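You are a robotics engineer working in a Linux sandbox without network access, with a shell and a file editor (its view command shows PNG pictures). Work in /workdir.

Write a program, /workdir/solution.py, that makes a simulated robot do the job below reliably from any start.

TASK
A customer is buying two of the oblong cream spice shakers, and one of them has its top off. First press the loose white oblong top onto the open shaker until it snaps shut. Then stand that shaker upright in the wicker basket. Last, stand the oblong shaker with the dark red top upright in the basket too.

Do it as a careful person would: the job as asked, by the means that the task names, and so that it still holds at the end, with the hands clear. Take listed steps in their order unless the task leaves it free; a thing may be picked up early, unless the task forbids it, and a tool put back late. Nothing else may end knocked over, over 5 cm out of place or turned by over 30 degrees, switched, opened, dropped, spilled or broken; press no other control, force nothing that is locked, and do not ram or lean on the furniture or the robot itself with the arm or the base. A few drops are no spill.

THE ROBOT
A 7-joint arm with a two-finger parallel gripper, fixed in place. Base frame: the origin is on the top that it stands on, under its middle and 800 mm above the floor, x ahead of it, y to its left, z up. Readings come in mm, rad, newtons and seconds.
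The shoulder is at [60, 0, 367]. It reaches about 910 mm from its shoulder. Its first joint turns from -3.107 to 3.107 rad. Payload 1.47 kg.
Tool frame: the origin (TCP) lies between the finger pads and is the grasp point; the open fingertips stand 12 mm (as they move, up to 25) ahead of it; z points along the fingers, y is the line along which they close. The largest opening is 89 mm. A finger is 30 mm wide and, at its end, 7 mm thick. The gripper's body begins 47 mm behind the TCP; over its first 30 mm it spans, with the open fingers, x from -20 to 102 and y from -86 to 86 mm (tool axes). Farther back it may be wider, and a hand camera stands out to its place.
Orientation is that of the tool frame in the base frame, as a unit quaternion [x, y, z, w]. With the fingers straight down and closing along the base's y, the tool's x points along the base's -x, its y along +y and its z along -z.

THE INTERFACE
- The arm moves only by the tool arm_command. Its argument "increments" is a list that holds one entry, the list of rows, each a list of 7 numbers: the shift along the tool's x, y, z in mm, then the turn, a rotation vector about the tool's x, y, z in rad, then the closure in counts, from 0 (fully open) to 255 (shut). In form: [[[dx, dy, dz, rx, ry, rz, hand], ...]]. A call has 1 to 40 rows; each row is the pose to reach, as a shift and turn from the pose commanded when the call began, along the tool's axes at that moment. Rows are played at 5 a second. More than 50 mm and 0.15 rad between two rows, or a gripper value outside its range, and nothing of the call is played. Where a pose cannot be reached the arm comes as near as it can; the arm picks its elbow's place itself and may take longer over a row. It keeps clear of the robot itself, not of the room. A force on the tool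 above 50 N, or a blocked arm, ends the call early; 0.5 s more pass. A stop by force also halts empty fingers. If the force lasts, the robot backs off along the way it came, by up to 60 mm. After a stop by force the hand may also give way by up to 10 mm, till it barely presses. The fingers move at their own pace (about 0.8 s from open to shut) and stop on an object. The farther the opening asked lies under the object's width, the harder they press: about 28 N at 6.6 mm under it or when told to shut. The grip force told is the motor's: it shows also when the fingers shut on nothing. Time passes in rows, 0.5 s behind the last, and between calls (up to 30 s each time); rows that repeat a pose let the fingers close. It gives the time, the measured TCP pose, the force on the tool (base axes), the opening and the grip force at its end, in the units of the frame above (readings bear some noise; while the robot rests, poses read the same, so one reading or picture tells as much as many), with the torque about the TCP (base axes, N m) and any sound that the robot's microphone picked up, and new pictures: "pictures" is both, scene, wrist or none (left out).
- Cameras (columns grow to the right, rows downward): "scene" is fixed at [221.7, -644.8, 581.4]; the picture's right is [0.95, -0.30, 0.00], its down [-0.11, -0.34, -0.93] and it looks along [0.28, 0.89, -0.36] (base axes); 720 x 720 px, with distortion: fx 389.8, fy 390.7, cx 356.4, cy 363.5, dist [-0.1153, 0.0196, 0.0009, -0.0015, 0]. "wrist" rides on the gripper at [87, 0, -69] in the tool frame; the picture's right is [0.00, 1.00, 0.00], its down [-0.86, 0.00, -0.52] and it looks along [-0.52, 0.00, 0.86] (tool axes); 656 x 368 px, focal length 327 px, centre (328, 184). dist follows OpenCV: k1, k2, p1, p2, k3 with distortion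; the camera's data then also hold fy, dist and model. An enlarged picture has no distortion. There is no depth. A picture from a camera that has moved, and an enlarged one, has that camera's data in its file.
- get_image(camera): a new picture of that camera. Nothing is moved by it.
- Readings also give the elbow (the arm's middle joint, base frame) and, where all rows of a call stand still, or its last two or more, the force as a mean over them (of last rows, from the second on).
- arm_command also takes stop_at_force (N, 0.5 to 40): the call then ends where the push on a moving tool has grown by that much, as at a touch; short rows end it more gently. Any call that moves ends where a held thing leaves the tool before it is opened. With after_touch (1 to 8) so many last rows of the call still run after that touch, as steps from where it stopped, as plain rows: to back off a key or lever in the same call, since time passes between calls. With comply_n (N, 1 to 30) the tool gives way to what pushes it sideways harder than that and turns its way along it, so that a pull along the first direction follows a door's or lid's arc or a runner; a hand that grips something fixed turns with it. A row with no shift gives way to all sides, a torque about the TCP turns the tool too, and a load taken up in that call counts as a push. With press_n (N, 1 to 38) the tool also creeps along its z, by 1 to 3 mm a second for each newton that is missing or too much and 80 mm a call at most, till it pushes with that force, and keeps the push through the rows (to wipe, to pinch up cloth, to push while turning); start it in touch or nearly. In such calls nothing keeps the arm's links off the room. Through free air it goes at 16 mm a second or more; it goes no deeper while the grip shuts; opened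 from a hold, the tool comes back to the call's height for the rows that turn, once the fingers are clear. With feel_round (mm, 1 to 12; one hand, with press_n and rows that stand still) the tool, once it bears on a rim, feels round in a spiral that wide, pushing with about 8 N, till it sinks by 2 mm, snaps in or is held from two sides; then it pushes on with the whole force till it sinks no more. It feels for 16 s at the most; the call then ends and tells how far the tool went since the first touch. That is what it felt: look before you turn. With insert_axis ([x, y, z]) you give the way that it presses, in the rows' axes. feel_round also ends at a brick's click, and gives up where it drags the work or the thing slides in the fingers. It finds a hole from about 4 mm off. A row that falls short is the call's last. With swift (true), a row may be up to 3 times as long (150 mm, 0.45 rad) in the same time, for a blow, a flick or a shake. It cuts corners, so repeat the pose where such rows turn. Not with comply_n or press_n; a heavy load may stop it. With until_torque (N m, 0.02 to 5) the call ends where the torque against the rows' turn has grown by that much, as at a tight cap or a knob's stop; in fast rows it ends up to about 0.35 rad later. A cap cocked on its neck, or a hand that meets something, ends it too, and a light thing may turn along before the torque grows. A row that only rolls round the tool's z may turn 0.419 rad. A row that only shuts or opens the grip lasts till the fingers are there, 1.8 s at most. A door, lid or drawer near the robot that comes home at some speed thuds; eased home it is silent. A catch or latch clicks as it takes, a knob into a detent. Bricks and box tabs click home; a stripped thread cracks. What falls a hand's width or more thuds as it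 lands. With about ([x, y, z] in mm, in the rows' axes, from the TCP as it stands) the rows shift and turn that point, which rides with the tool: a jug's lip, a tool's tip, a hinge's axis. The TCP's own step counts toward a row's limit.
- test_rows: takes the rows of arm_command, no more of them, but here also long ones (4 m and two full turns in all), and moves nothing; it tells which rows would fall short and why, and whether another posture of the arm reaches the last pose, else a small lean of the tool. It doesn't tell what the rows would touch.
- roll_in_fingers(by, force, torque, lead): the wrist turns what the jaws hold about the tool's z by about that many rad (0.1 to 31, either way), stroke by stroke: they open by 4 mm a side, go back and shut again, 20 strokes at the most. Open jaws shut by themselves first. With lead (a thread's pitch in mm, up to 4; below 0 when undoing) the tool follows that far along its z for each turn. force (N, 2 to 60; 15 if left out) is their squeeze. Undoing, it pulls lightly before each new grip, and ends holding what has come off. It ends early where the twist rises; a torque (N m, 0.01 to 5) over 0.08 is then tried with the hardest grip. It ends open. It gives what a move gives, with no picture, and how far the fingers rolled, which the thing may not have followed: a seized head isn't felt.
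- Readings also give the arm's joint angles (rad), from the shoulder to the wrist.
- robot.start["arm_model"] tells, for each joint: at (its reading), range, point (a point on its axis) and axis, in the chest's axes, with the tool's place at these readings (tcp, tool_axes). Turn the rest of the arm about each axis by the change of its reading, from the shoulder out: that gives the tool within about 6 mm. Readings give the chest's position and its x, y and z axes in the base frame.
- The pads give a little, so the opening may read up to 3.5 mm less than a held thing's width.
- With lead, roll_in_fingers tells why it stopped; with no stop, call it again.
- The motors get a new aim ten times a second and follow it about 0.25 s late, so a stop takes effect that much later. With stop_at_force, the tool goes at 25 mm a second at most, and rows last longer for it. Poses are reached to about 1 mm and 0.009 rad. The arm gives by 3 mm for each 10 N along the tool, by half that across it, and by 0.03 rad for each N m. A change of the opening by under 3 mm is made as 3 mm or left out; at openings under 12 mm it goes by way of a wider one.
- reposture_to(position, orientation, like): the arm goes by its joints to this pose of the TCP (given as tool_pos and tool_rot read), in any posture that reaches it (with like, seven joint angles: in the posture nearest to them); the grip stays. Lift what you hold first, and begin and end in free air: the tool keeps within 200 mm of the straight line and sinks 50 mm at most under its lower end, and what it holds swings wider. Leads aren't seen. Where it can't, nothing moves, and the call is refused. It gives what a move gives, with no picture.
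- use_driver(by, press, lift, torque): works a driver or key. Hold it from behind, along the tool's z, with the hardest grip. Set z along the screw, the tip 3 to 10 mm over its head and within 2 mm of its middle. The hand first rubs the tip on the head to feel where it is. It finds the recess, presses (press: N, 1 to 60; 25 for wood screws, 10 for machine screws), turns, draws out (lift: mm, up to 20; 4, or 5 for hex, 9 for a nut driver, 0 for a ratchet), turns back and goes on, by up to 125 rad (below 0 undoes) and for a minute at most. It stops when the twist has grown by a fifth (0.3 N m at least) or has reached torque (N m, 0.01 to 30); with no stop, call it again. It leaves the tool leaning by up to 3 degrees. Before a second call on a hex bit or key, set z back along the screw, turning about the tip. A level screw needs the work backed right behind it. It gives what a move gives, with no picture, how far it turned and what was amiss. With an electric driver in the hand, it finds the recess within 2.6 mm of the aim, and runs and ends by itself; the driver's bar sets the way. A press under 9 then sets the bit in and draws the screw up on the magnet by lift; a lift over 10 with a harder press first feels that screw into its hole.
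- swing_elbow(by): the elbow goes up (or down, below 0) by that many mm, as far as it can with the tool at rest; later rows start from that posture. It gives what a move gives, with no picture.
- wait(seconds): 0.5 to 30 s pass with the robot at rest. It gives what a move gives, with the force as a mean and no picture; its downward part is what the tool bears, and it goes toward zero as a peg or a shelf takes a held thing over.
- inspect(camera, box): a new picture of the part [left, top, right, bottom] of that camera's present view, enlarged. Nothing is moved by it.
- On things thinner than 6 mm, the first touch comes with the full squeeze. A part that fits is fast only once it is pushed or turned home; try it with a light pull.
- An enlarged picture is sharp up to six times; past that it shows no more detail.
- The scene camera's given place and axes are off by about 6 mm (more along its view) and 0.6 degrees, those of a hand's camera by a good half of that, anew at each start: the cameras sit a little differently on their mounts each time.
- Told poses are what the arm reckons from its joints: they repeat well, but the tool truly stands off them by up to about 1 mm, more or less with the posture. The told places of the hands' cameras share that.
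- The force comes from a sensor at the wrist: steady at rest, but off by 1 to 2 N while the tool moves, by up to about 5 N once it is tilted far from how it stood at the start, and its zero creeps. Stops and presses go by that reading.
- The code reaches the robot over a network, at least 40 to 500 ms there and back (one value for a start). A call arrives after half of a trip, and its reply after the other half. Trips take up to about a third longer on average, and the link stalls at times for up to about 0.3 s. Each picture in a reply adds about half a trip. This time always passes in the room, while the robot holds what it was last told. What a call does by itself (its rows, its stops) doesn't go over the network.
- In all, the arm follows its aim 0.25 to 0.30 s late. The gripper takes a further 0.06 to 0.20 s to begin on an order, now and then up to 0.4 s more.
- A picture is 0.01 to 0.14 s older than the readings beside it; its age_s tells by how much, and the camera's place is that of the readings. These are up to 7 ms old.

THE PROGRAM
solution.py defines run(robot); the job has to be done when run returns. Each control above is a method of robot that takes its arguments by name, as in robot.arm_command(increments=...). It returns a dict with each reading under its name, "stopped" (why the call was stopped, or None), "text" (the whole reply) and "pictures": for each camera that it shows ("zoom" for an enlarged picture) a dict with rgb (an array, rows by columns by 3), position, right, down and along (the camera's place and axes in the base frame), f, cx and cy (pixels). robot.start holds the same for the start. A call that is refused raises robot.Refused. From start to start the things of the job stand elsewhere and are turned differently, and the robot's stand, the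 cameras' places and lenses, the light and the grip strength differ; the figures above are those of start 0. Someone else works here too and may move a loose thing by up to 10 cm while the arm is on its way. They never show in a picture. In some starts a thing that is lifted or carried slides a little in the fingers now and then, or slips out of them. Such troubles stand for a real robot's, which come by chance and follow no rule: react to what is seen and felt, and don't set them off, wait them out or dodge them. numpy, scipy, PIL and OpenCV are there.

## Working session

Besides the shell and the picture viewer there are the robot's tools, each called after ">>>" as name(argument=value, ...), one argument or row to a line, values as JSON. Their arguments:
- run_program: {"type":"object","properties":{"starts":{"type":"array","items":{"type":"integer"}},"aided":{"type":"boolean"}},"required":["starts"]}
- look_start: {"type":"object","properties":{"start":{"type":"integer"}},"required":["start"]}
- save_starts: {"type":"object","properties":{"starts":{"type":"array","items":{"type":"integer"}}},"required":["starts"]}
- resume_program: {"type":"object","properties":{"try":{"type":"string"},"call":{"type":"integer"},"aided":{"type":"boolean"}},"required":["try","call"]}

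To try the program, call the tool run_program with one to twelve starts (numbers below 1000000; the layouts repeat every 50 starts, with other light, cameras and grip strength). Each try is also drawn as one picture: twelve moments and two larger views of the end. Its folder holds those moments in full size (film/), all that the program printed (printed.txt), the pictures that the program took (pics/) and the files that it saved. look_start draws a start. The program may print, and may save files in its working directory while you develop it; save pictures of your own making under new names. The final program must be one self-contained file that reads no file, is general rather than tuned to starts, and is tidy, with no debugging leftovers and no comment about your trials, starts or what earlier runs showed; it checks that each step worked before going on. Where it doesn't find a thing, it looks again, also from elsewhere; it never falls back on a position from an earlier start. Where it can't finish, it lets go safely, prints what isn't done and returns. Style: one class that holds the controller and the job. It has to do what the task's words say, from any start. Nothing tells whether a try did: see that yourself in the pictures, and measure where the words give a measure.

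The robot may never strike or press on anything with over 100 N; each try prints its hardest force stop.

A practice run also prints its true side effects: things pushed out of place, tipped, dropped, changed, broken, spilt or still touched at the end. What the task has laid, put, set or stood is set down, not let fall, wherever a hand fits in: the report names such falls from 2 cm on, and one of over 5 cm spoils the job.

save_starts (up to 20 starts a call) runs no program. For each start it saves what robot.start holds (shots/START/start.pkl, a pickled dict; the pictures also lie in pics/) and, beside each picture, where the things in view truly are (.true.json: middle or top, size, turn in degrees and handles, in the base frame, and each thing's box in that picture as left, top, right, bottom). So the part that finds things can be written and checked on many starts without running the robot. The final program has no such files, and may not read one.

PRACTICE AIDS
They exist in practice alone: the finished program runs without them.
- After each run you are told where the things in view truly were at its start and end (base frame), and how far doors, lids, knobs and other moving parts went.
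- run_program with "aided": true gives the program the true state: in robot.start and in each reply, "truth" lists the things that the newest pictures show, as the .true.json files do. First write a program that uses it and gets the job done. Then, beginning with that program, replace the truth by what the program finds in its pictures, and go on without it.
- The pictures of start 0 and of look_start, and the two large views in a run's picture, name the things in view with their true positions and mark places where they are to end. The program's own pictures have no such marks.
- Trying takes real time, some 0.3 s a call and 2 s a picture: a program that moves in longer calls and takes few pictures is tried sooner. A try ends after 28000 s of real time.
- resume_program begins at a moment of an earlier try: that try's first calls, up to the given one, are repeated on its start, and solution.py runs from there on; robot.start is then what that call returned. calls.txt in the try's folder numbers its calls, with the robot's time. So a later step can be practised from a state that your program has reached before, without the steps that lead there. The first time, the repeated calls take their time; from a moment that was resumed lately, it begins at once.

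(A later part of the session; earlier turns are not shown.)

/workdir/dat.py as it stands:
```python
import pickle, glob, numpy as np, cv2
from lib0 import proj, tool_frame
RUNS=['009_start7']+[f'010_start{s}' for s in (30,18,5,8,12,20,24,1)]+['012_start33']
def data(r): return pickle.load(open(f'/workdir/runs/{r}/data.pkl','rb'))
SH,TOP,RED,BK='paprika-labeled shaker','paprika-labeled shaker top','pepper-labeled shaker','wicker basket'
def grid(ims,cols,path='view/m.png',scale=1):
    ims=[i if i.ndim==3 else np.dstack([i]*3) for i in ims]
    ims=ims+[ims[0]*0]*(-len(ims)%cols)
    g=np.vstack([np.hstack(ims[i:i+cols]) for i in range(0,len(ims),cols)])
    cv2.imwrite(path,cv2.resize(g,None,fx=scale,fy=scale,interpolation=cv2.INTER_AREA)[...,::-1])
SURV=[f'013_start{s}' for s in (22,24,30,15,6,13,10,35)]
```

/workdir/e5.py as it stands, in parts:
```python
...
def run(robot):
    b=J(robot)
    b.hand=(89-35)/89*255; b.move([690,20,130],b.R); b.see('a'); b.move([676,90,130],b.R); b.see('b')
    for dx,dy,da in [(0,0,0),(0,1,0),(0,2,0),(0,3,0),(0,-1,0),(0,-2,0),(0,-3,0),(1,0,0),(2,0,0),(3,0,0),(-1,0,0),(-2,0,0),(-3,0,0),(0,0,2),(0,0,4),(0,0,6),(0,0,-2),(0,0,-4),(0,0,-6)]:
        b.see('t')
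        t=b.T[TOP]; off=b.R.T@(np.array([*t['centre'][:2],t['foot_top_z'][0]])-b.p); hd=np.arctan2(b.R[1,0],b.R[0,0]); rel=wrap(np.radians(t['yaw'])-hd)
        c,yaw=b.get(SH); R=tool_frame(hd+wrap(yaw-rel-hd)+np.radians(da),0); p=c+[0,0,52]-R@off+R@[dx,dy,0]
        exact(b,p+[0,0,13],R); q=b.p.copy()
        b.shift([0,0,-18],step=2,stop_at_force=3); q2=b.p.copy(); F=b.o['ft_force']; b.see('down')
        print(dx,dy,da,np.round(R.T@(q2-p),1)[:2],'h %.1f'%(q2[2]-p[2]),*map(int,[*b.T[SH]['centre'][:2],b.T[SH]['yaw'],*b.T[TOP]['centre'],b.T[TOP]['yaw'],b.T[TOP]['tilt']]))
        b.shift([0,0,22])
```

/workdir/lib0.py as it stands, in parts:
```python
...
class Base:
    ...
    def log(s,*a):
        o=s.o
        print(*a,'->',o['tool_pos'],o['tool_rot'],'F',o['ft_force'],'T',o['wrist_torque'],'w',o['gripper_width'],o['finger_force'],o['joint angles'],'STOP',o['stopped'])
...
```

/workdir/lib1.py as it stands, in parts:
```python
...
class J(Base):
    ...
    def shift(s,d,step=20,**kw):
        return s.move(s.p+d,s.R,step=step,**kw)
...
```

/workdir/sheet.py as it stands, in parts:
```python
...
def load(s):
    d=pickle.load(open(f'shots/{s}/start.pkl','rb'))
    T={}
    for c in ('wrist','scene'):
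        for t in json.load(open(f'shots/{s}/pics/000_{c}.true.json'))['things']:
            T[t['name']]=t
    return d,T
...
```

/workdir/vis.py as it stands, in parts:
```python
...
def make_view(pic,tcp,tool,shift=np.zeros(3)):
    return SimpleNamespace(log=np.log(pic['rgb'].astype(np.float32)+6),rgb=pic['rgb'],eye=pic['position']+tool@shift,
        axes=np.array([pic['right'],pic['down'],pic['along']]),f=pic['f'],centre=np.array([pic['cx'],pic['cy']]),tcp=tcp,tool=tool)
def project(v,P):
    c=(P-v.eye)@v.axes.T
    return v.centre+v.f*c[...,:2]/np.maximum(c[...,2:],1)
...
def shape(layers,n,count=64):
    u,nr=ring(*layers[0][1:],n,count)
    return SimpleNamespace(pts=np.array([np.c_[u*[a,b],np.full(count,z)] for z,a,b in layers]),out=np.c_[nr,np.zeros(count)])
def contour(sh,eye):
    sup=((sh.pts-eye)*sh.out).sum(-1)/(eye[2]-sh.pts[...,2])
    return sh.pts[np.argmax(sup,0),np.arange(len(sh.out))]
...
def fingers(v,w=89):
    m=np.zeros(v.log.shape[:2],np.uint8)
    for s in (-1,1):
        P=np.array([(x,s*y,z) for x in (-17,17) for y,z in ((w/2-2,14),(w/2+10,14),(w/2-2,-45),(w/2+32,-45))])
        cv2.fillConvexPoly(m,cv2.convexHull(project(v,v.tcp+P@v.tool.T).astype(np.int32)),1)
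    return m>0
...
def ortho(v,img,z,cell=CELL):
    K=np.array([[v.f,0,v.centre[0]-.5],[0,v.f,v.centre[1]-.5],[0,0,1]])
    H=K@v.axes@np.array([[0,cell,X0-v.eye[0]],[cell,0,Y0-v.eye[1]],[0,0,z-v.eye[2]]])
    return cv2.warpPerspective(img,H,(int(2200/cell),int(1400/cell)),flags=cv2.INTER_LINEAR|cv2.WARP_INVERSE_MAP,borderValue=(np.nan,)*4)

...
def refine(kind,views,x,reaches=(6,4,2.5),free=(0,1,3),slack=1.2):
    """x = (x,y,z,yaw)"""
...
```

```bash
cd /workdir; cat > v10.py <<'E'
from dat import *
from vis import *
import time,copy
C=pickle.load(open('cal.pkl','rb')); ims=[]
def grain(v):
    g=cv2.GaussianBlur(v.log.mean(2),None,.9); h=g-cv2.GaussianBlur(g,None,4)
    h/=np.sqrt(cv2.GaussianBlur(h*h,None,5)+0.012**2); h[fingers(v)]=np.nan; return h
def agree(V,z,cell):
    s=q=n=0
    for v in V:
        a=ortho(v,v.g,z,cell); ok=np.isfinite(a); a[~ok]=0; s=s+a; q=q+a*a; n=n+ok.astype(np.float32)
    return s*s-q,n*(n-1)
def turned(V,w):
    o=[]
    for v in V:
        u=copy.copy(v); T=Rot.from_rotvec(v.tool@w).as_matrix(); p=v.tcp+v.tool@[-5,0,5]
        u.axes=v.axes@T.T; u.eye=p+T@(v.eye-p); o.append(u)
    return o
W={}
for r in SURV:
    D=[d for d in data(r) if d['tag']=='survey']; V=[make_view(d['pic'],d['p'],d['R'],C[r]) for d in D]
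    for v in V: v.g=grain(v)
    t0=time.time()
    def f(w):
        a,b=agree(turned(V,w),0,3); return -a.sum()/b.sum()
    o=minimize(f,np.zeros(3),method='Nelder-Mead',options=dict(initial_simplex=np.vstack([np.zeros(3),np.eye(3)*.005]),xatol=2e-4,fatol=1e-3))
    V=turned(V,o.x); W[r]=o.x; s=''
    for k,n in (('open',SH),('top',TOP),('red',RED)):
        t=D[-1]['truth'][n]; x,q,_=refine(k,V,[*t['centre'][:2],0,np.radians(t['yaw'])]); s+=f" {(x[:2]-t['centre'][:2]).round(1)} q{q:.2f}"
    t1=time.time()
    Z=np.r_[0:100:6,104:290:10]; S=[]
    for z in Z:
        a,b=agree(V,z,3); S.append(cv2.GaussianBlur(a,None,2.2)/(cv2.GaussianBlur(b,None,2.2)+2))
    S=np.array(S); H=Z[S.argmax(0)]; B=S.max(0)
    print(r,np.degrees(o.x).round(2),round(f(np.zeros(3)),2),round(o.fun,2),o.nfev,s,round(t1-t0,1),round(time.time()-t1,1))
    im=cv2.applyColorMap(np.clip(H*2,0,255).astype(np.uint8),cv2.COLORMAP_TURBO)[...,::-1].copy(); im[B<.3]=255
    im=im[113:433,266:586] if r!='013_start30' else im[80:400,320:640]
    ims.append(cv2.resize(im[::-1,::-1],None,fx=1.5,fy=1.5,interpolation=cv2.INTER_NEAREST))
grid(ims,4)
E
python3 v10.py
```

```text
013_start22 [ 0.36 -0.33  0.11] -0.24 -0.24 48  [ 1.7 -1.3] q0.86 [ 2.2 -0.9] q0.92 [1.1 0.2] q0.97 1.0 0.7
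013_start24 [-0.17 -0.11  0.03] -0.26 -0.26 55  [ 0.6 -0.1] q0.95 [ 1.  -0.1] q0.92 [ 0.4 -0.1] q0.95 1.0 0.7
013_start30 [-0.04 -0.29  0.72] -0.18 -0.18 50  [-3.8 -5.5] q0.68 [-2.8 -5.5] q0.77 [-3.5 -1.8] q0.80 1.2 1.1
013_start15 [-0.37  0.03 -0.13] -0.34 -0.34 47  [-0.8 -0.7] q0.93 [-0.5 -0.4] q0.91 [-0.1 -0.7] q0.88 1.0 0.7
013_start6 [ 0.45  0.39 -0.5 ] -0.29 -0.29 50  [-0.4  0.2] q0.93 [-0.1  0.4] q0.90 [-0.9 -0.4] q0.82 1.1 0.8
013_start13 [-0.04 -0.05  0.21] -0.24 -0.24 46  [ 0.2 -0.8] q0.93 [ 0.2 -0.5] q0.90 [-0.3  0.2] q0.86 1.0 0.8
013_start10 [-0.05  0.22  0.37] -0.28 -0.28 46  [ 0.5 -0.2] q0.93 [ 0.7 -0.1] q0.94 [0.3 0. ] q0.96 1.2 0.9
013_start35 [-0.03  0.02 -0.3 ] -0.27 -0.27 49  [-0.3  0.4] q0.85 [-0.1  0.5] q0.94 [0.3 0. ] q0.93 1.2 1.1
```

View /workdir/view/m.png

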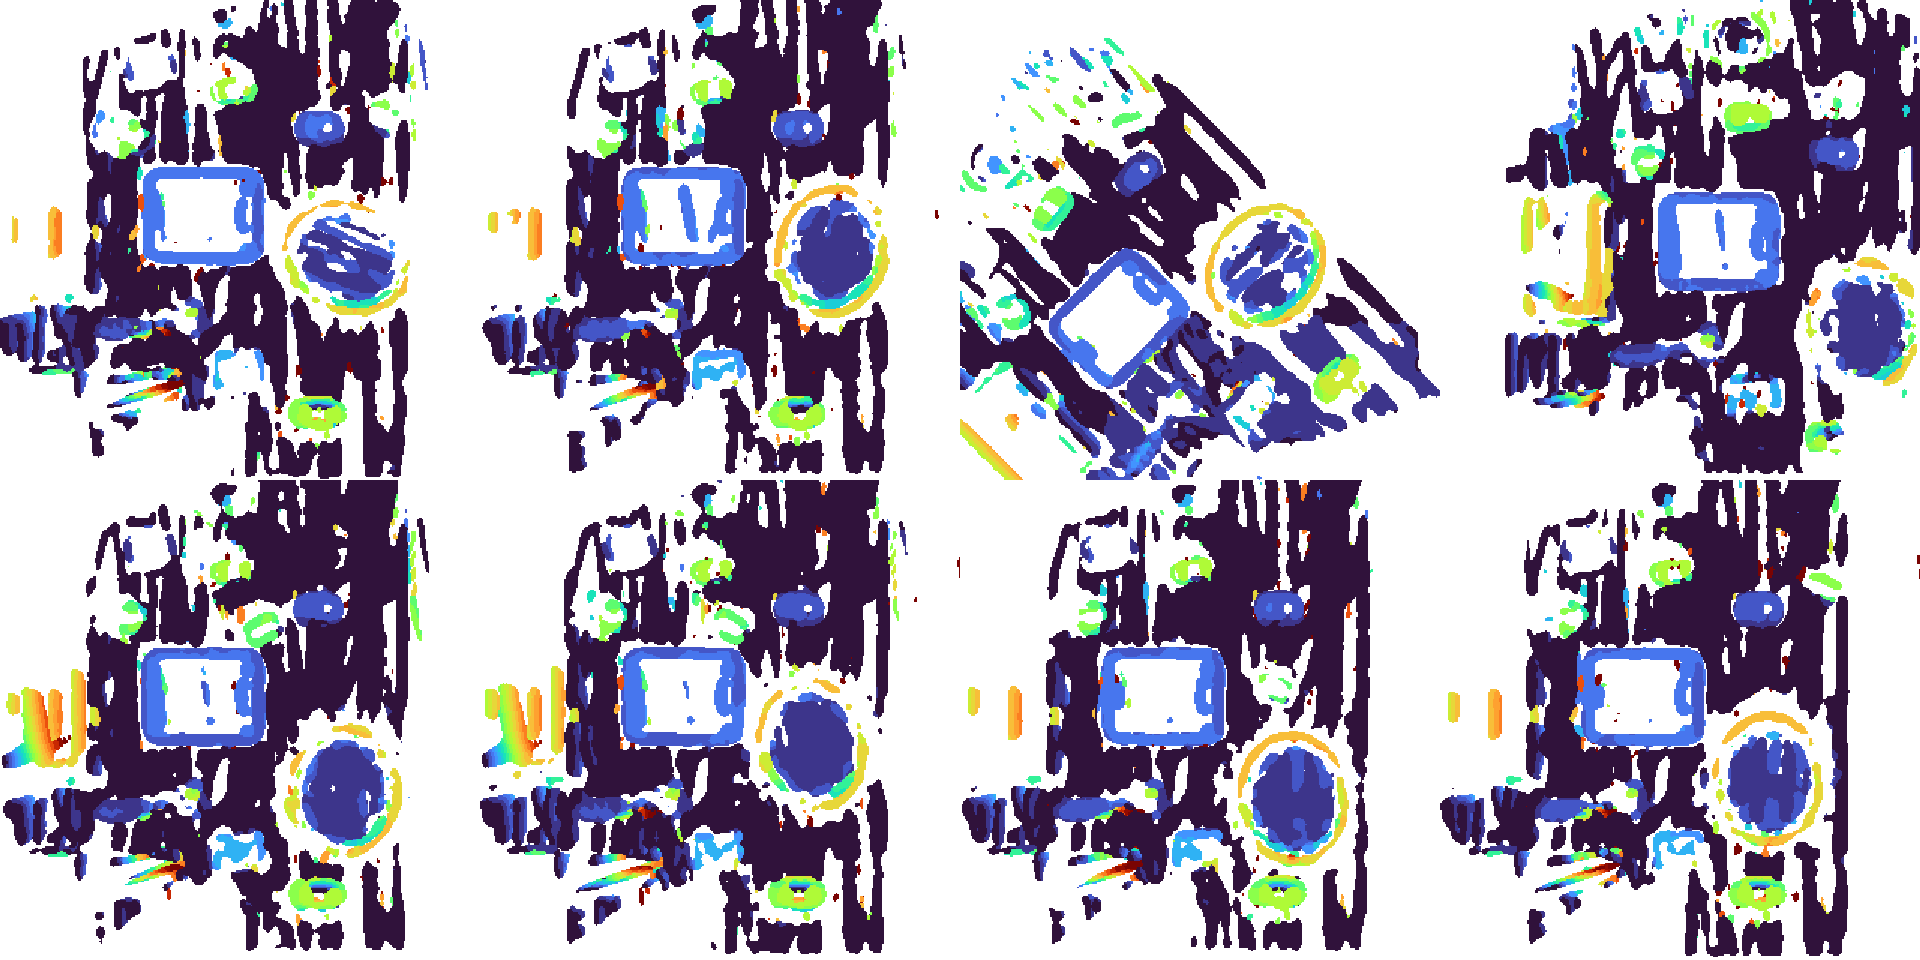

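```bash
cd /workdir; cat > v11.py <<'E'
exec(open('v10.py').read().split('W={}')[0])
for r in ('013_start30','013_start22','013_start6'):
    D=[d for d in data(r) if d['tag']=='survey']; V=[make_view(d['pic'],d['p'],d['R'],C[r]) for d in D]
    print(r,C[r],[ (k,D[0]['pic'][k]) for k in D[0]['pic'] if k not in('rgb','position','right','down','along')])
    print([round(float(np.linalg.norm(d['R'].T@(d['pic']['position']-d['p'])-[87,0,-69])),1) for d in D])
    for v in V: v.g=grain(v)
    def mk(x):
        U=turned(V,x[:3]*.005)
        for u in U: u.eye=u.eye+u.tool@x[3:6]*2; u.f=u.f*(1+x[6]*.005)
        return U
    def f(x):
        a,b=agree(mk(x),0,3); return -a.sum()/b.sum()
    for free in ([],[0,1,2],[0,1,2,6],[0,1,2,3,4,5]):
        def g(y):
            x=np.zeros(7); x[free]=y; return x
        y=minimize(lambda y:f(g(y)),np.zeros(len(free)),method='Nelder-Mead',options=dict(initial_simplex=np.vstack([np.zeros(len(free)),np.eye(len(free))]),xatol=.03,fatol=1e-3)).x if free else []
        x=g(y); s=''; U=mk(x)
        for k,n in (('open',SH),('top',TOP),('red',RED)):
            t=D[-1]['truth'][n]; p,q,_=refine(k,U,[*t['centre'][:2],0,np.radians(t['yaw'])]); s+=f" {(p[:2]-t['centre'][:2]).round(1)} q{q:.2f}"
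        print((x*[.29,.29,.29,2,2,2,.5]).round(2),round(f(x),3),s)
E
python3 v11.py
```

```text
013_start30 [-3.   -1.52  5.46] [('f', 327.3), ('cx', 328.0), ('cy', 184.0), ('age_s', 0.052)]
[0.2, 0.3, 0.8, 0.7, 0.6, 0.5, 0.5, 0.4, 0.5, 0.4, 0.7, 0.8]
[0. 0. 0. 0. 0. 0. 0.] -0.124  [-1.1 -3.6] q0.59 [-0.9 -4.2] q0.62 [-0.3 -3.8] q0.81
[-0.05 -0.29  0.73  0.    0.    0.    0.  ] -0.182  [-3.8 -5.5] q0.68 [-2.7 -5.5] q0.77 [-3.5 -1.8] q0.81
[-0.08  0.44  0.81  0.    0.    0.   -1.01] -0.212  [ 1.9 -3.1] q0.82 [ 2.8 -1.5] q0.81 [-0.9 -0.5] q0.87
[-0.04  0.37  0.88  8.09  5.06 -4.13  0.  ] -0.225  [ 8.9 -3.7] q0.78 [ 9.  -2.3] q0.79 [ 3.4 -3.4] q0.91
013_start22 [-5.16 -0.22 -6.4 ] [('f', 327.3), ('cx', 328.0), ('cy', 184.0), ('age_s', 0.036)]
[2.9, 3.3, 2.8, 3.1, 2.9, 3.0, 2.8, 2.5, 2.9]
[0. 0. 0. 0. 0. 0. 0.] -0.187  [ 3.5 -4. ] q0.71 [ 4.3 -3.9] q0.81 [ 3.1 -1.7] q0.96
[ 0.36 -0.32  0.12  0.    0.    0.    0.  ] -0.241  [ 1.8 -1.3] q0.86 [ 2.3 -0.9] q0.92 [1.2 0.2] q0.97
[ 0.52 -0.53  0.15  0.    0.    0.    0.41] -0.247  [0.2 0.5] q0.89 [0.3 0.4] q0.93 [0.5 0.9] q0.97
[ 0.47 -0.39  0.17 -3.7   1.83  1.45  0.  ] -0.249  [-1.7 -1.3] q0.88 [-1.5 -1.8] q0.92 [-0.6 -1. ] q0.97
013_start6 [-1.24 -0.08  7.16] [('f', 327.3), ('cx', 328.0), ('cy', 184.0), ('age_s', 0.073)]
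[1.0, 1.2, 1.2, 0.9, 0.6, 0.9, 0.4, 0.5, 0.8]
[0. 0. 0. 0. 0. 0. 0.] -0.184  [-1.8 -2.8] q0.64 [-2.3 -2.8] q0.70 [-2.7  0.1] q0.71
[ 0.45  0.4  -0.5   0.    0.    0.    0.  ] -0.286  [-0.4  0.2] q0.93 [-0.1  0.4] q0.90 [-0.9 -0.3] q0.82
[ 0.46  0.37 -0.51  0.    0.    0.    0.03] -0.286  [-0.6  0.1] q0.94 [-0.3  0.4] q0.90 [-1.  -0.4] q0.82
[ 0.49  0.39 -0.48 -1.69  1.46  0.28  0.  ] -0.286  [-1.9 -1.2] q0.94 [-1.8 -0.8] q0.90 [-1.8 -1.5] q0.80
```

```bash
cd /workdir; cat > v12.py <<'E'
exec(open('v10.py').read().split('W={}')[0])
for r in RUNS[:-1]:
    s=r[4:].ljust(8)
    for d in data(r):
        for k,n,tags in (('open',SH,('over open','hover '+SH)),('top',TOP,('over top','hover '+TOP)),('red',RED,('hover '+RED,))):
            t=d['truth'].get(n)
            if d['tag'] in tags and t['centre'][2]<40:
                v=make_view(d['pic'],d['p'],d['R'],C[r])
                p,q,_=refine(k,[v],[*t['centre'][:2],0,np.radians(t['yaw'])]); e=p[:2]-t['centre'][:2]
                s+=f" {d['tag'][0]}{k[0]} {e[0]:.1f},{e[1]:.1f},{np.degrees(p[3])-t['yaw']:.0f} q{q:.2f}|"
    print(s)
r='013_start30'
D=[d for d in data(r) if d['tag']=='survey']; V=[make_view(d['pic'],d['p'],d['R'],C[r]) for d in D]
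for v in V: v.g0=grain(v)
def mk(x):
    U=turned(V,x[:3]*.005)
    for u in U:
        k=1+x[3]*.005; p=u.tcp+u.tool@[-5,0,5]; u.eye=u.eye-u.axes[2]*((p-u.eye)@u.axes[2])*(k-1); u.f=u.f*k
        K=np.array([[u.f,0,327.5],[0,u.f,183.5],[0,0,1]]); u.g=cv2.undistort(u.g0,K,np.array([x[4]*.01,0,0,0])); u.centre=u.centre+x[5:7]*2
    return U
def f(x):
    a,b=agree(mk(x),0,3); return -a.sum()/b.sum()
for free in ([0,1,2,3],[0,1,2,3,4],[0,1,2,3,5,6]):
    def g(y):
        x=np.zeros(7); x[free]=y; return x
    y=minimize(lambda y:f(g(y)),np.zeros(len(free)),method='Nelder-Mead',options=dict(initial_simplex=np.vstack([np.zeros(len(free)),np.eye(len(free))]),xatol=.03,fatol=1e-3)).x
    print((g(y)*[.29,.29,.29,.5,.01,2,2]).round(3),f(g(y)))
E
python3 v12.py
```

```text
start7   ot -0.6,0.4,0 q0.90| oo -0.3,-0.0,0 q0.99| ho -3.0,1.4,1 q0.81| oo -0.5,0.3,-0 q0.99| ht -0.5,-0.1,0 q0.95| hr 0.5,-0.6,0 q0.91|
start30  ot -0.5,-3.6,0 q0.92| oo -1.6,-1.9,1 q0.59| ho -2.3,-1.3,1 q0.58| oo -1.9,-2.2,1 q0.67| ht -1.1,-0.9,1 q0.59| hr -0.3,-1.7,1 q0.95|
start18  ot 1.3,0.0,-0 q0.88| oo 1.0,-0.3,0 q0.99| ho 1.1,0.4,0 q0.90| oo 1.2,-0.5,-0 q0.99| ht 0.9,0.0,0 q0.86| ht -0.1,-2.1,0 q0.92| hr -0.7,0.6,0 q0.94|
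start5   ot -0.1,0.0,-0 q0.86| oo -0.2,0.3,-0 q0.99| ho -0.6,0.2,-0 q0.98| oo 0.1,0.7,-1 q0.98| ht -0.2,0.0,-0 q0.89| hr -0.8,-0.2,-0 q0.94|
start8   ot -0.5,-0.3,-0 q0.94| oo -0.6,-0.3,-0 q0.99| ho -0.4,0.1,-0 q0.98| oo -0.5,0.1,-1 q0.99| ht -0.2,-0.2,-0 q0.97| hr 0.6,-0.4,-0 q0.96|
start12  ot 0.3,-0.8,-0 q0.97| oo 0.5,-0.8,-0 q0.99| ho 1.0,-0.8,-0 q0.99| oo 0.6,-0.3,0 q0.99| ht 0.5,-0.6,-0 q0.94| hr 0.1,-0.3,-0 q0.91|
start20  ot 0.6,-0.9,0 q0.85| oo 0.8,-0.9,-0 q0.96| ht 0.8,-1.0,-1 q0.68| hr 0.3,-0.6,-0 q0.96|
start24  ot 0.7,0.7,0 q0.88| oo 0.6,0.5,0 q0.98| ho -0.5,0.4,1 q0.93| ho -0.2,-0.6,0 q0.94| oo 0.1,0.0,0 q0.93| ht 0.8,0.4,0 q0.84| hr -0.1,-0.3,0 q0.97|
start1   ot 1.1,0.0,1 q0.62| oo 0.2,-0.4,-0 q0.95| ho 0.3,-0.1,-0 q0.96| oo -0.1,-0.6,0 q0.96| ht 0.9,-0.0,-0 q0.76| hr -0.0,0.1,0 q0.89|
[-0.085  0.445  0.804 -1.295  0.     0.     0.   ] -0.21256055
[-0.044  0.466  0.775 -1.231  0.     0.     0.   ] -0.2120628
[-0.045  0.371  0.857 -2.188  0.    -3.152  3.682] -0.22467773
```

```bash
cd /workdir; cat > v13.py <<'E'
exec(open('v10.py').read().split('W={}')[0])
ims=[]
for r,tag,k,n in [('010_start30','over open','open',SH),('010_start30','hover '+SH,'open',SH),('010_start30','hover '+TOP,'top',TOP),('010_start30','hover '+RED,'red',RED),('010_start1','over top','top',TOP),('010_start20','hover '+TOP,'top',TOP),('009_start7','hover '+SH,'open',SH),('010_start24','hover '+TOP,'top',TOP)]:
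    d=[d for d in data(r) if d['tag']==tag][0]; t=d['truth'][n]; v=make_view(d['pic'],d['p'],d['R'],C[r])
    x0=[*t['centre'][:2],0,np.radians(t['yaw'])]
    p,q,_=refine(k,[v],x0); p2,q2,_=refine(k,[v],x0,free=(0,1,2,3)); print(r,tag,t['size'],t['foot_top_z'],(p2-x0).round(1),round(q,2),round(q2,2))
    sh=shape(*SHAPES[k][:2]); R=rz(p[3]); uv=project(v,p[:3]+contour(sh,(v.eye-p[:3])@R)@R.T); c=uv.mean(0).round(); h=int(np.abs(uv-c).max()*1.15); s=240/h
    im=cv2.resize(cv2.getRectSubPix(v.rgb,(2*h,2*h),tuple(c-.5)),(480,480),interpolation=cv2.INTER_CUBIC)
    for u in uv: cv2.circle(im,tuple(((u-c)*s+240).astype(int).tolist()),2,(0,255,0),-1)
    ims.append(im)
grid(ims,4)
E
python3 v13.py
```

```text
010_start30 over open [64.0, 39.0, 60.0] [0.0, 60.0] [-1.1 -2.9 -6.1  0. ] 0.59 1.0
010_start30 hover paprika-labeled shaker [64.0, 39.0, 60.0] [0.0, 60.0] [-0.2 -1.8 -3.8  0. ] 0.58 0.96
010_start30 hover paprika-labeled shaker top [78.0, 47.0, 15.0] [0.0, 15.0] [-1.1 -2.2 -3.7  0. ] 0.59 0.98
010_start30 hover pepper-labeled shaker [82.0, 39.0, 60.0] [0.0, 60.0] [-0.5 -1.6 -0.6  0. ] 0.95 0.97
010_start1 over top [78.0, 47.0, 15.0] [0.0, 15.0] [ 0.5 -0.4  6.  -0. ] 0.62 0.96
010_start20 hover paprika-labeled shaker top [78.0, 47.0, 15.0] [0.0, 15.0] [ 1.  -0.6  2.8 -0. ] 0.68 0.98
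009_start7 hover paprika-labeled shaker [64.0, 39.0, 60.0] [0.0, 60.0] [-2.2  0.9 -2.7  0. ] 0.81 0.98
010_start24 hover paprika-labeled shaker top [78.0, 47.0, 15.0] [0.0, 15.0] [1.1 0.3 1.9 0. ] 0.84 0.97
```

View /workdir/view/m.png

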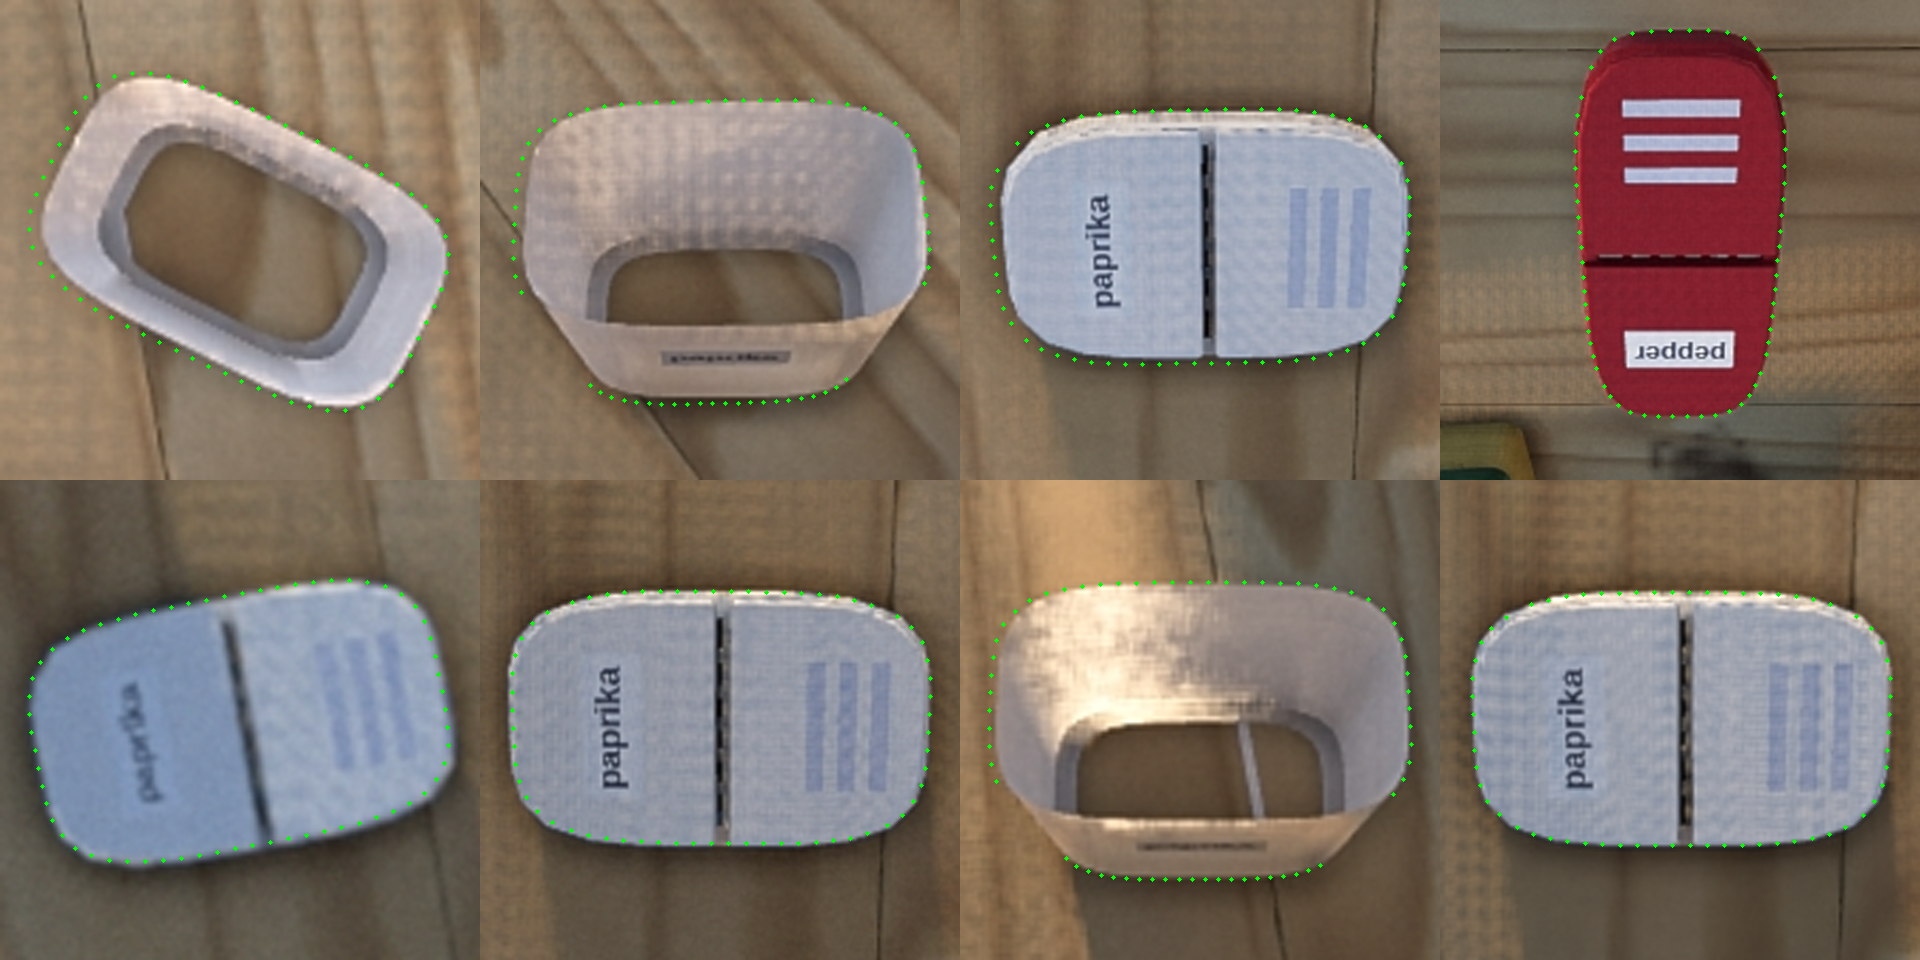

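```bash
cd /workdir; grep -n "" runs/010_start18/printed.txt | tail -22 | cut -c1-210; echo; tail -22 runs/010_start5/printed.txt | cut -c1-150 | head -14; python3 - <<'E'
import pickle
d=pickle.load(open('shots/0/start.pkl','rb')); print(d.keys()); print(d['arm_model'])
E
```

```text
84:move [270.  20. 140.] -> [270.4, 20.2, 140.0] F [0.0, 0.2, 0.4] w 88.8 0.1 [2.8, 0.59, -2.45, 3.11, 0.66, 0.61, -1.88]  []
85:grip 71 -> [270.4, 20.1, 140.1] F [0.0, 0.2, 0.3] w 70.8 0.0 [2.8, 0.59, -2.45, 3.12, 0.66, 0.61, -1.88]  []
86:move [270.  20.  95.] -> [270.2, 20.5, 94.8] F [0.1, 0.3, 0.3] w 70.8 0.0 [2.8, 0.2, -2.47, 3.12, 0.61, 0.21, -1.84]  []
87:move [270.  20.  70.] -> [270.3, 19.5, 71.5] F [0.2, 0.2, 0.3] w 70.8 0.0 [2.59, -0.0, -2.48, 3.12, 0.06, 0.02, -1.52]  []
88:move [270.  20.  70.] -> [270.3, 19.4, 71.1] F [0.3, 0.1, 0.3] w 70.8 0.1 [2.58, -0.01, -2.49, 3.12, 0.02, 0.02, -1.49]  []
89:grip 35 -> [270.5, 19.4, 71.1] F [-1.2, 0.0, 5.2] w 47.2 28.5 [2.58, -0.01, -2.49, 3.12, 0.02, 0.02, -1.5]  []
90:move [270.5  19.4 111.1] -> [270.3, 19.6, 111.7] F [0.2, 0.1, 0.1] w 47.2 27.6 [3.01, 0.32, -2.78, 3.14, 0.37, 0.33, -1.71]  []
91:   CHANGED pepper-labeled shaker [270.0, 20.0, 30.0] -90.0 -> [270.0, 20.0, 71.0] -90.0 0
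92:   CHANGED pepper-labeled shaker top [270.0, 20.0, 59.0] -90.0 -> [270.0, 20.0, 99.0] -90.0 0
93:move [270.3  19.6 181.7] -> [269.9, 19.5, 181.5] F [0.2, -0.1, -0.1] w 47.2 28.1 [2.87, 0.8, -2.63, 3.09, 0.49, 0.85, -1.81]  []
94:move [470.  -11.3 181.1] -> [366.8, 6.5, 181.1] F [0.0, -0.4, 0.0] w 47.2 27.8 [3.06, 0.28, -3.02, 2.8, 0.03, 0.62, -3.05]  ['out of reach, approached as far as the arm can: row 12 (row 12: joint 1, 3, 7 at 
95:   CHANGED pepper-labeled shaker [270.0, 20.0, 71.0] -90.0 -> [366.0, 6.0, 140.0] -5.0 0
96:   CHANGED pepper-labeled shaker top [270.0, 20.0, 99.0] -90.0 -> [366.0, 6.0, 168.0] -5.0 0
97:move [470.  -11.3  96.1] -> [368.3, 7.4, 179.7] F [0.3, 0.1, -0.1] w 47.2 27.9 [3.06, 0.26, -3.01, 2.79, 0.02, 0.62, -3.06]  ['out of reach, approached as far as the arm can: row 1 (row 1: joint 1, 7 at its 
98:move [470.  -11.3  71.1] -> [371.7, 8.2, 175.8] F [0.2, 0.0, -0.1] w 47.2 27.6 [3.05, 0.24, -3.0, 2.79, -0.01, 0.6, -3.06]  ['out of reach, approached as far as the arm can: row 2 (row 2: joint 1, 7 at its e
99:grip 62 -> [371.6, 8.2, 175.8] F [0.2, 0.0, 0.3] w 61.9 0.1 [3.05, 0.24, -3.0, 2.79, -0.01, 0.6, -3.06]  ['heard: thud']
100:move [371.6   8.2 285.8] -> [372.3, 10.3, 258.4] F [0.1, 0.0, 0.1] w 61.9 0.2 [3.06, 0.46, -3.0, 2.68, 0.01, 0.92, -3.06]  ['out of reach, approached as far as the arm can: row 5 (row 5: joint 1, 7 at its e
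101:move [372.3  10.3 288.4] -> [372.5, 10.3, 288.2] F [0.4, 0.1, 0.1] w 88.8 0.0 [3.05, 0.5, -2.99, 2.62, 0.02, 1.03, -3.07]  []
102:   CHANGED pepper-labeled shaker [366.0, 6.0, 140.0] -5.0 -> [351.0, -78.0, 21.0] -81.0 83
103:   CHANGED pepper-labeled shaker top [366.0, 6.0, 168.0] -5.0 -> [323.0, -82.0, 24.0] -81.0 83
104:move [473.4 -11.  275.9] -> [473.5, -10.6, 275.3] F [0.1, 0.0, 0.1] w 88.8 0.1 [2.21, 0.62, -2.13, 2.71, 1.2, 0.48, -0.87]  []
105:move [473.4 -11.  275.9] -> [473.1, -10.5, 275.8] F [0.1, 0.0, 0.3] w 88.8 0.0 [2.2, 0.64, -2.12, 2.71, 1.18, 0.48, -0.83]  []

move [270.  20. 140.] -> [270.2, 20.3, 140.3] F [-0.2, 0.0, -0.1] w 88.8 0.0 [0.02, -0.52, 0.12, 3.15, 0.13, 0.52, -1.56]  []
grip 71 -> [270.1, 20.3, 140.2] F [-0.1, -0.1, 0.1] w 70.8 0.0 [0.02, -0.52, 0.12, 3.15, 0.13, 0.52, -1.56]  []
move [270.  20.  95.] -> [270.8, 19.8, 95.1] F [-0.2, -0.1, 0.2] w 70.8 0.0 [0.01, -0.19, 0.13, 3.14, 0.12, 0.18, -1.55]  []
move [270.  20.  70.] -> [269.3, 19.8, 70.2] F [0.0, 0.0, 0.2] w 70.8 0.1 [-0.04, 0.01, 0.15, 3.13, 0.05, 0.0, -1.51]  []
move [270.  20.  70.] -> [271.0, 20.0, 70.0] F [0.1, 0.0, 0.4] w 70.8 0.0 [-0.03, 0.02, 0.14, 3.12, 0.05, 0.0, -1.51]  []
grip 35 -> [271.0, 20.0, 70.0] F [-0.1, -0.1, 1.1] w 47.2 27.4 [-0.03, 0.02, 0.14, 3.12, 0.05, 0.0, -1.51]  []
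move [271.  20. 110.] -> [270.9, 20.5, 110.7] F [0.1, 0.0, -0.2] w 47.2 27.8 [-0.11, -0.31, 0.34, 3.14, 0.36, 0.31, -1.7]  []
   CHANGED pepper-labeled shaker [271.0, 20.0, 30.0] -90.0 -> [271.0, 21.0, 71.0] -90.0 0
   CHANGED pepper-labeled shaker top [271.0, 20.0, 59.0] -90.0 -> [271.0, 21.0, 99.0] -90.0 0
move [270.9  20.5 180.7] -> [270.7, 20.1, 180.3] F [0.3, -0.1, -0.3] w 47.2 27.8 [-0.11, -0.76, 0.3, 3.1, 0.29, 0.79, -1.67]  []
move [413.5  -7.4 180. ] -> [414.3, -8.4, 179.2] F [-0.2, -0.4, -0.3] w 47.2 28.3 [-0.34, -0.11, 0.33, 2.64, 0.07, 0.61, -1.49]  []
   CHANGED pepper-labeled shaker [271.0, 21.0, 71.0] -90.0 -> [414.0, -8.0, 139.0] -99.0 0
   CHANGED pepper-labeled shaker top [271.0, 21.0, 99.0] -90.0 -> [414.0, -8.0, 168.0] -99.0 0
move [413.5  -7.4  95. ] -> [413.1, -6.7, 95.4] F [-0.4, -0.2, -0.1] w 47.2 28.4 [-0.33, 0.18, 0.28, 2.67, -0.16, 0.3, -1.32]  []
dict_keys(['stopped', 'text', 'time', 'tool_pos', 'tool_rot', 'ft_force', 'wrist_torque', 'gripper_width', 'finger_force', 'joint angles', 'elbow', 'chest position', 'chest axes', 'pictures', 'arm_model'])
{'at': [-0.75171, -0.14818, 0.148, 2.22233, 0.02478, 1.06779, 2.52462], 'range': [[-3.05433, 3.05433], [-2.02458, 2.05949], [-3.05433, 3.05433], [-0.05236, 3.15905], [-3.05433, 3.05433], [-1.65806, 3.10669], [-3.05433, 3.05433]], 'point': [[60.0, 0.0, 0.0], [60.0, 0.0, 0.0], [28.4, 29.5, 289.8], [71.2, 0.1, 297.5], [347.3, -193.5, 199.7], [347.3, -193.5, 199.7], [409.1, -237.4, 102.5]], 'axis': [[0.0, 0.0, 1.0], [0.6829, 0.7305, 0.0], [-0.1079, 0.1008, 0.989], [0.5689, 0.8221, -0.0218], [0.7137, -0.5067, -0.4837], [0.5789, 0.8154, 0.0], [-0.0015, 0.001, -1.0]], 'slides': [False, False, False, False, False, False, False], 'tcp': [408.9, -237.3, -47.3], 'tool_axes': [[-1.0, 0.0003, 0.0015], [0.0003, 1.0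, 0.001], [-0.0015, 0.001, -1.0]]}
```

```bash
cd /workdir; cat > solution.py <<'E'
"""Snap the white top onto the open shaker, then stand that shaker and the red-topped one in the basket.

Lengths are in mm and angles in rad. A thing's pose is (x, y, z of its foot, yaw of its long axis).
The hand's pose is (x, y, z, heading, lean): its camera side faces the heading, and the lean tips
the fingers from straight down toward the heading.
"""
from types import SimpleNamespace as Record

import cv2
import numpy as np
from scipy.ndimage import distance_transform_edt
from scipy.optimize import least_squares, minimize
from scipy.spatial.transform import Rotation

SHOULDER = np.array([60.0, 0.0, 367.0])
CAMERA = np.array([87.0, 0.0, -69.0])
UP = np.array([0.0, 0.0, 1.0])
RISE = np.array([0.0, 0.0, 1.0, 0.0, 0.0])
LOOK_DOWN = 0.545  # the lean at which the hand camera looks straight down
FULL_OPENING = 89.0
SURVEY_HEIGHT = 376.0
SURVEY_STEP = 0.35
CELL = 2.0  # of the maps of the table
SEAT = 52.0  # height of the top's lower edge where it sits loosely on the shaker
BASKET_FLOOR = 7.0
ATTEMPTS = 6

# layers: (height, half length, half width) of rounded oblongs, the widest first; power: their squareness;
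# cue: what sets the thing off from the table; levels: the heights at which it is searched for;
# hollow: half sizes of an inner edge; sure: the rating from which a find counts.
SHAPES = {
    'open': Record(name='open shaker', layers=((60, 32.1, 19.6), (1, 29.2, 17.8)), power=3.9, cue='pale',
                   levels=(15, 35, 55), hollow=(24, 12), sure=0.4),
    'top': Record(name='white top', layers=((11, 39, 23.5), (0.5, 39, 23.5), (15, 37.3, 22.5)), power=3.8,
                  cue='pale', levels=(4, 11), hollow=None, sure=0.62),
    'white': Record(name='white-topped shaker', layers=((62, 39, 23.5), (51.5, 39, 23.5), (66, 37.3, 22.5)),
                    power=3.8, cue='pale', levels=(56, 66), hollow=None, sure=0.55),
    'red': Record(name='red-topped shaker', layers=((61, 49.8, 23.5), (51.5, 49.8, 23.5), (66, 47.3, 22.1)),
                  power=3.9, cue='red', levels=(56, 66), hollow=None, sure=0.5),
    'basket': Record(name='basket', layers=((79, 131, 106.5),), power=2.0, cue='dark',
                     levels=(79,), hollow=None, sure=0.4),
}


# ---------------------------------------------------------------- geometry

def wrap(angle, period=2 * np.pi):
    return (angle + period / 2) % period - period / 2


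def spin(angle):
    c, s = np.cos(angle), np.sin(angle)
    return np.array([[c, -s, 0], [s, c, 0], [0, 0, 1]])


def bearing(point):
    return np.arctan2(point[..., 1], point[..., 0] - SHOULDER[0])


def radius(point):
    return np.hypot(point[..., 1], point[..., 0] - SHOULDER[0])


def tool_axes(heading, lean):
    c, s = np.cos(lean), np.sin(lean)
    return spin(heading) @ np.array([[c, 0, s], [0, -1, 0], [s, 0, -c]])


def reachable(tcp, heading, lean):
    """Whether the wrist lies within the arm's span and the last joint has room."""
    along = tool_axes(heading, lean)[:, 2]
    wrist = tcp - 247 * along - SHOULDER
    ahead = wrist @ along
    span = np.hypot(ahead, np.linalg.norm(wrist - ahead[..., None] * along, axis=-1) - 76)
    return (span <= 641) & (span >= 125) & (np.abs(wrap(heading - bearing(tcp))) < 1.8)


def drawn_in(pose):
    """The pose, moved toward the robot if it lies beyond the arm's span."""
    pose = np.array(pose, float)
    while radius(pose) > 550 and not reachable(pose[:3], pose[3], pose[4]):
        pose[:3] -= 3 * spin(bearing(pose))[:, 0]
    return pose


def path(start, goal, step):
    """Hand poses up to the goal; the hand turns by way of facing outward, and long ways go round the robot."""
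    start, goal = np.array(start, float), np.array(goal, float)
    for pose in (start, goal):
        pose[3] = bearing(pose) + wrap(pose[3] - bearing(pose))
    change = goal - start
    length = np.linalg.norm(change[:3])
    long_way = np.linalg.norm(change[:2]) > 150
    sweep = bearing(goal) - bearing(start)
    if long_way:
        length = max(length, np.linalg.norm([radius(goal) - radius(start), change[2],
                                             sweep * max(radius(goal), radius(start))]))
    count = int(np.ceil(max(length / step, np.hypot(*change[3:]) / 0.12, 1)))
    share = np.arange(1, count + 1) / count
    poses = start + share[:, None] * change
    if long_way:
        reach = radius(start) + share * (radius(goal) - radius(start))
        angle = bearing(start) + share * sweep
        poses[:, 0], poses[:, 1] = SHOULDER[0] + reach * np.cos(angle), reach * np.sin(angle)
    return poses


def fingertip(opening):
    """How far the fingertips stand ahead of the TCP; they swing forward as they close."""
    return np.sqrt(55 ** 2 - (opening / 2 - 9) ** 2) - 30


def block(xs, ys, zs):
    """Points on the faces of a box."""
    axes = [np.linspace(low, high, int(np.ceil((high - low) / 13)) + 1) for low, high in (xs, ys, zs)]
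    points = np.stack(np.meshgrid(*axes), -1).reshape(-1, 3)
    return points[((points == points.min(0)) | (points == points.max(0))).any(1)]


def hand_points(opening):
    """The hand's outer shape in tool axes: fingers and their links, body, camera, cable box and wrist."""
    half, tip = opening / 2, fingertip(opening)
    finger = np.vstack([block((-15, 15), (half, half + 8), (tip - 18, tip)),
                        block((-15, 15), (half, half + 16), (tip - 42, tip - 18)),
                        block((-18, 18), (half, half + 40), (-80, tip - 46))])
    return np.vstack([finger, finger * [1, -1, 1], block((-20, 102), (-46, 46), (-80, -47)),
                      block((-75, 40), (-36, 36), (-135, -77)), block((-45, 45), (-36, 36), (-200, -135))])


def oblong(length, width, power, count):
    """Evenly spaced points on a rounded oblong of these half sizes, and their outward normals."""
    angle = np.linspace(0, 2 * np.pi, 721)
    unit = np.c_[np.cos(angle), np.sin(angle)]
    unit /= (np.abs(unit) ** power).sum(1, keepdims=True) ** (1 / power)
    arc = np.r_[0, np.cumsum(np.linalg.norm(np.diff(unit * [length, width], axis=0), axis=1))]
    stops = (np.arange(count) + 0.5) / count * arc[-1]
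    unit = np.c_[np.interp(stops, arc, unit[:, 0]), np.interp(stops, arc, unit[:, 1]), np.zeros(count)]
    normals = np.sign(unit) * np.abs(unit) ** (power - 1) / [length, width, 1]
    return unit * [length, width, 0], normals / np.linalg.norm(normals, axis=1, keepdims=True)


def footprint(kind, margin):
    _, length, width = SHAPES[kind].layers[0]
    return oblong(length + margin, width + margin, SHAPES[kind].power, 36)[0]


def silhouette(kind, eye):
    """The points of a thing that form its outline as seen from the eye, and their normals, in its own axes."""
    shape = SHAPES[kind]
    _, length, width = shape.layers[0]
    points, normals = oblong(length, width, shape.power, 72)
    stack = np.array([points * [a / length, b / width, 0] + z * UP for z, a, b in shape.layers])
    spread = ((stack - eye) * normals).sum(-1) / (eye[2] - stack[..., 2])
    return stack[spread.argmax(0), np.arange(len(points))], normals


# ---------------------------------------------------------------- pictures

def blur(image, sigma):
    return cv2.GaussianBlur(image, (2 * int(2.5 * sigma) + 1,) * 2, sigma)


def disc(size):
    return cv2.getStructuringElement(cv2.MORPH_ELLIPSE, (2 * int(size / CELL) + 1,) * 2)


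def project(view, points):
    local = (points - view.eye) @ view.axes.T
    return view.centre + view.f * local[..., :2] / np.maximum(local[..., 2:], 1)


def sample(image, pixels):
    """The image's values at an array (rows, columns, 2) of pixels; NaN outside."""
    return cv2.remap(image, pixels.astype(np.float32), None, cv2.INTER_LINEAR, borderValue=np.nan)


def cues(rgb):
    """Maps in which the things stand out from the wood, in sun and shade alike."""
    r, g, b = np.log(rgb.astype(np.float32) + 6).transpose(2, 0, 1)
    grey = (r + g + b) / 3
    detail = blur(grey, 0.9) - blur(grey, 4)
    gloom = np.maximum(np.median(g) - 0.55 - g, 0)
    return {'pale': blur(2 * b - 1.5 * r - 2.5 * gloom, 0.8), 'red': blur(2 * (r - g), 0.8),
            'dark': blur(-b, 1.5), 'grain': detail / np.sqrt(blur(detail ** 2, 5) + 0.012 ** 2)}


def find_edges(view, kind, pose, reach):
    """Look across the expected outline, up to reach either way, for the steepest fall of the thing's cue."""
    turn = spin(pose[3])
    points, normals = silhouette(kind, (view.eye - pose[:3]) @ turn)
    placed = pose[:3] + points @ turn.T
    pixels = project(view, placed)
    tangent = project(view, placed + np.cross(UP, normals) @ turn.T) - pixels
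    across = tangent[:, ::-1] * [-1, 1] / np.maximum(np.linalg.norm(tangent, axis=1, keepdims=True), 1e-6)
    span = np.clip(reach * view.f / np.linalg.norm(placed.mean(0) - view.eye), 2.5, 40)
    steps = np.arange(-int(2 * span) - 3, int(2 * span) + 4) / 2
    profile = sample(view.cues[SHAPES[kind].cue], pixels[:, None] + steps[:, None] * across[:, None])
    fall, steps = profile[:, :-4] - profile[:, 4:], steps[2:-2]
    seen = np.isfinite(fall).all(1)
    fall = np.nan_to_num(fall)
    best = (fall * (1 - 0.5 * (steps / span) ** 2))[:, 1:-1].argmax(1) + 1
    before, peak, after = (fall[np.arange(len(best)), best + k] for k in (-1, 0, 1))
    offset = steps[best] + np.clip((after - before) / np.maximum(4 * (2 * peak - before - after), 1e-6), -0.5, 0.5)
    return Record(view=view, points=points, pixels=pixels + offset[:, None] * across, across=across,
                  seen=seen, weight=np.clip(peak / 0.22, 0, 1) * seen)


def fit(kind, views, pose, reaches=(8, 4, 2)):
    """Fit a thing's outline to the views. Returns its pose and the share of the outline that lies on an edge."""
    coarse = 2.5 if kind == 'basket' else 1.0
    pose = np.array(pose, float)

    def misses(change):
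        place, turn = pose[:3] + [change[0], change[1], 0], spin(pose[3] + change[2] / 40)
        gaps = [((project(e.view, place + e.points @ turn.T) - e.pixels) * e.across).sum(1) for e in edges]
        return (np.concatenate(gaps) + change[3]) / coarse

    for reach in reaches:
        edges = [find_edges(view, kind, pose, reach * coarse) for view in views]
        edges = [e for e in edges if e.seen.mean() > 0.3]
        if not edges:
            return pose, 0.0
        weight = np.concatenate([e.weight for e in edges])
        # The fourth unknown is how much fatter the picture's blur makes the outline.
        change = least_squares(lambda c: np.r_[misses(c) * weight, c[:3] * 0.03, np.full(6, 0.4 * c[3])],
                               np.zeros(4), loss='soft_l1' if reach > 5 else 'cauchy', f_scale=0.8, max_nfev=20).x
        on_edge = weight * np.exp(-0.5 * (misses(change) / 1.3) ** 2)
        pose = pose + [change[0], change[1], 0, change[2] / 40]
    return pose, on_edge.sum() / sum(e.seen.sum() for e in edges)


class ShakerJob:
    """The controller, with what it knows of the table, and the job."""

    def __init__(self, robot):
        self.robot = robot
        self.closure = 0.0
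        self.held = None
        self.snapped = False
        self.mount = Record(shift=np.zeros(3), turn=np.zeros(3), zoom=1.0, known=False)
        self.columns = [0.0, SURVEY_STEP, -SURVEY_STEP]
        self.things = {}
        self.runners_up = {}
        self.heights = None
        self.read(robot.start)

    # ------------------------------------------------------------ the job

    def run(self):
        steps = [('press the white top onto the open shaker', self.close_shaker),
                 ('stand the white-topped shaker in the basket', lambda: self.stand_in_basket('white')),
                 ('stand the red-topped shaker in the basket', lambda: self.stand_in_basket('red'))]
        while steps and self.attempt(steps[0][1]):
            steps.pop(0)
        try:
            self.let_go()
        except (RuntimeError, self.robot.Refused) as trouble:
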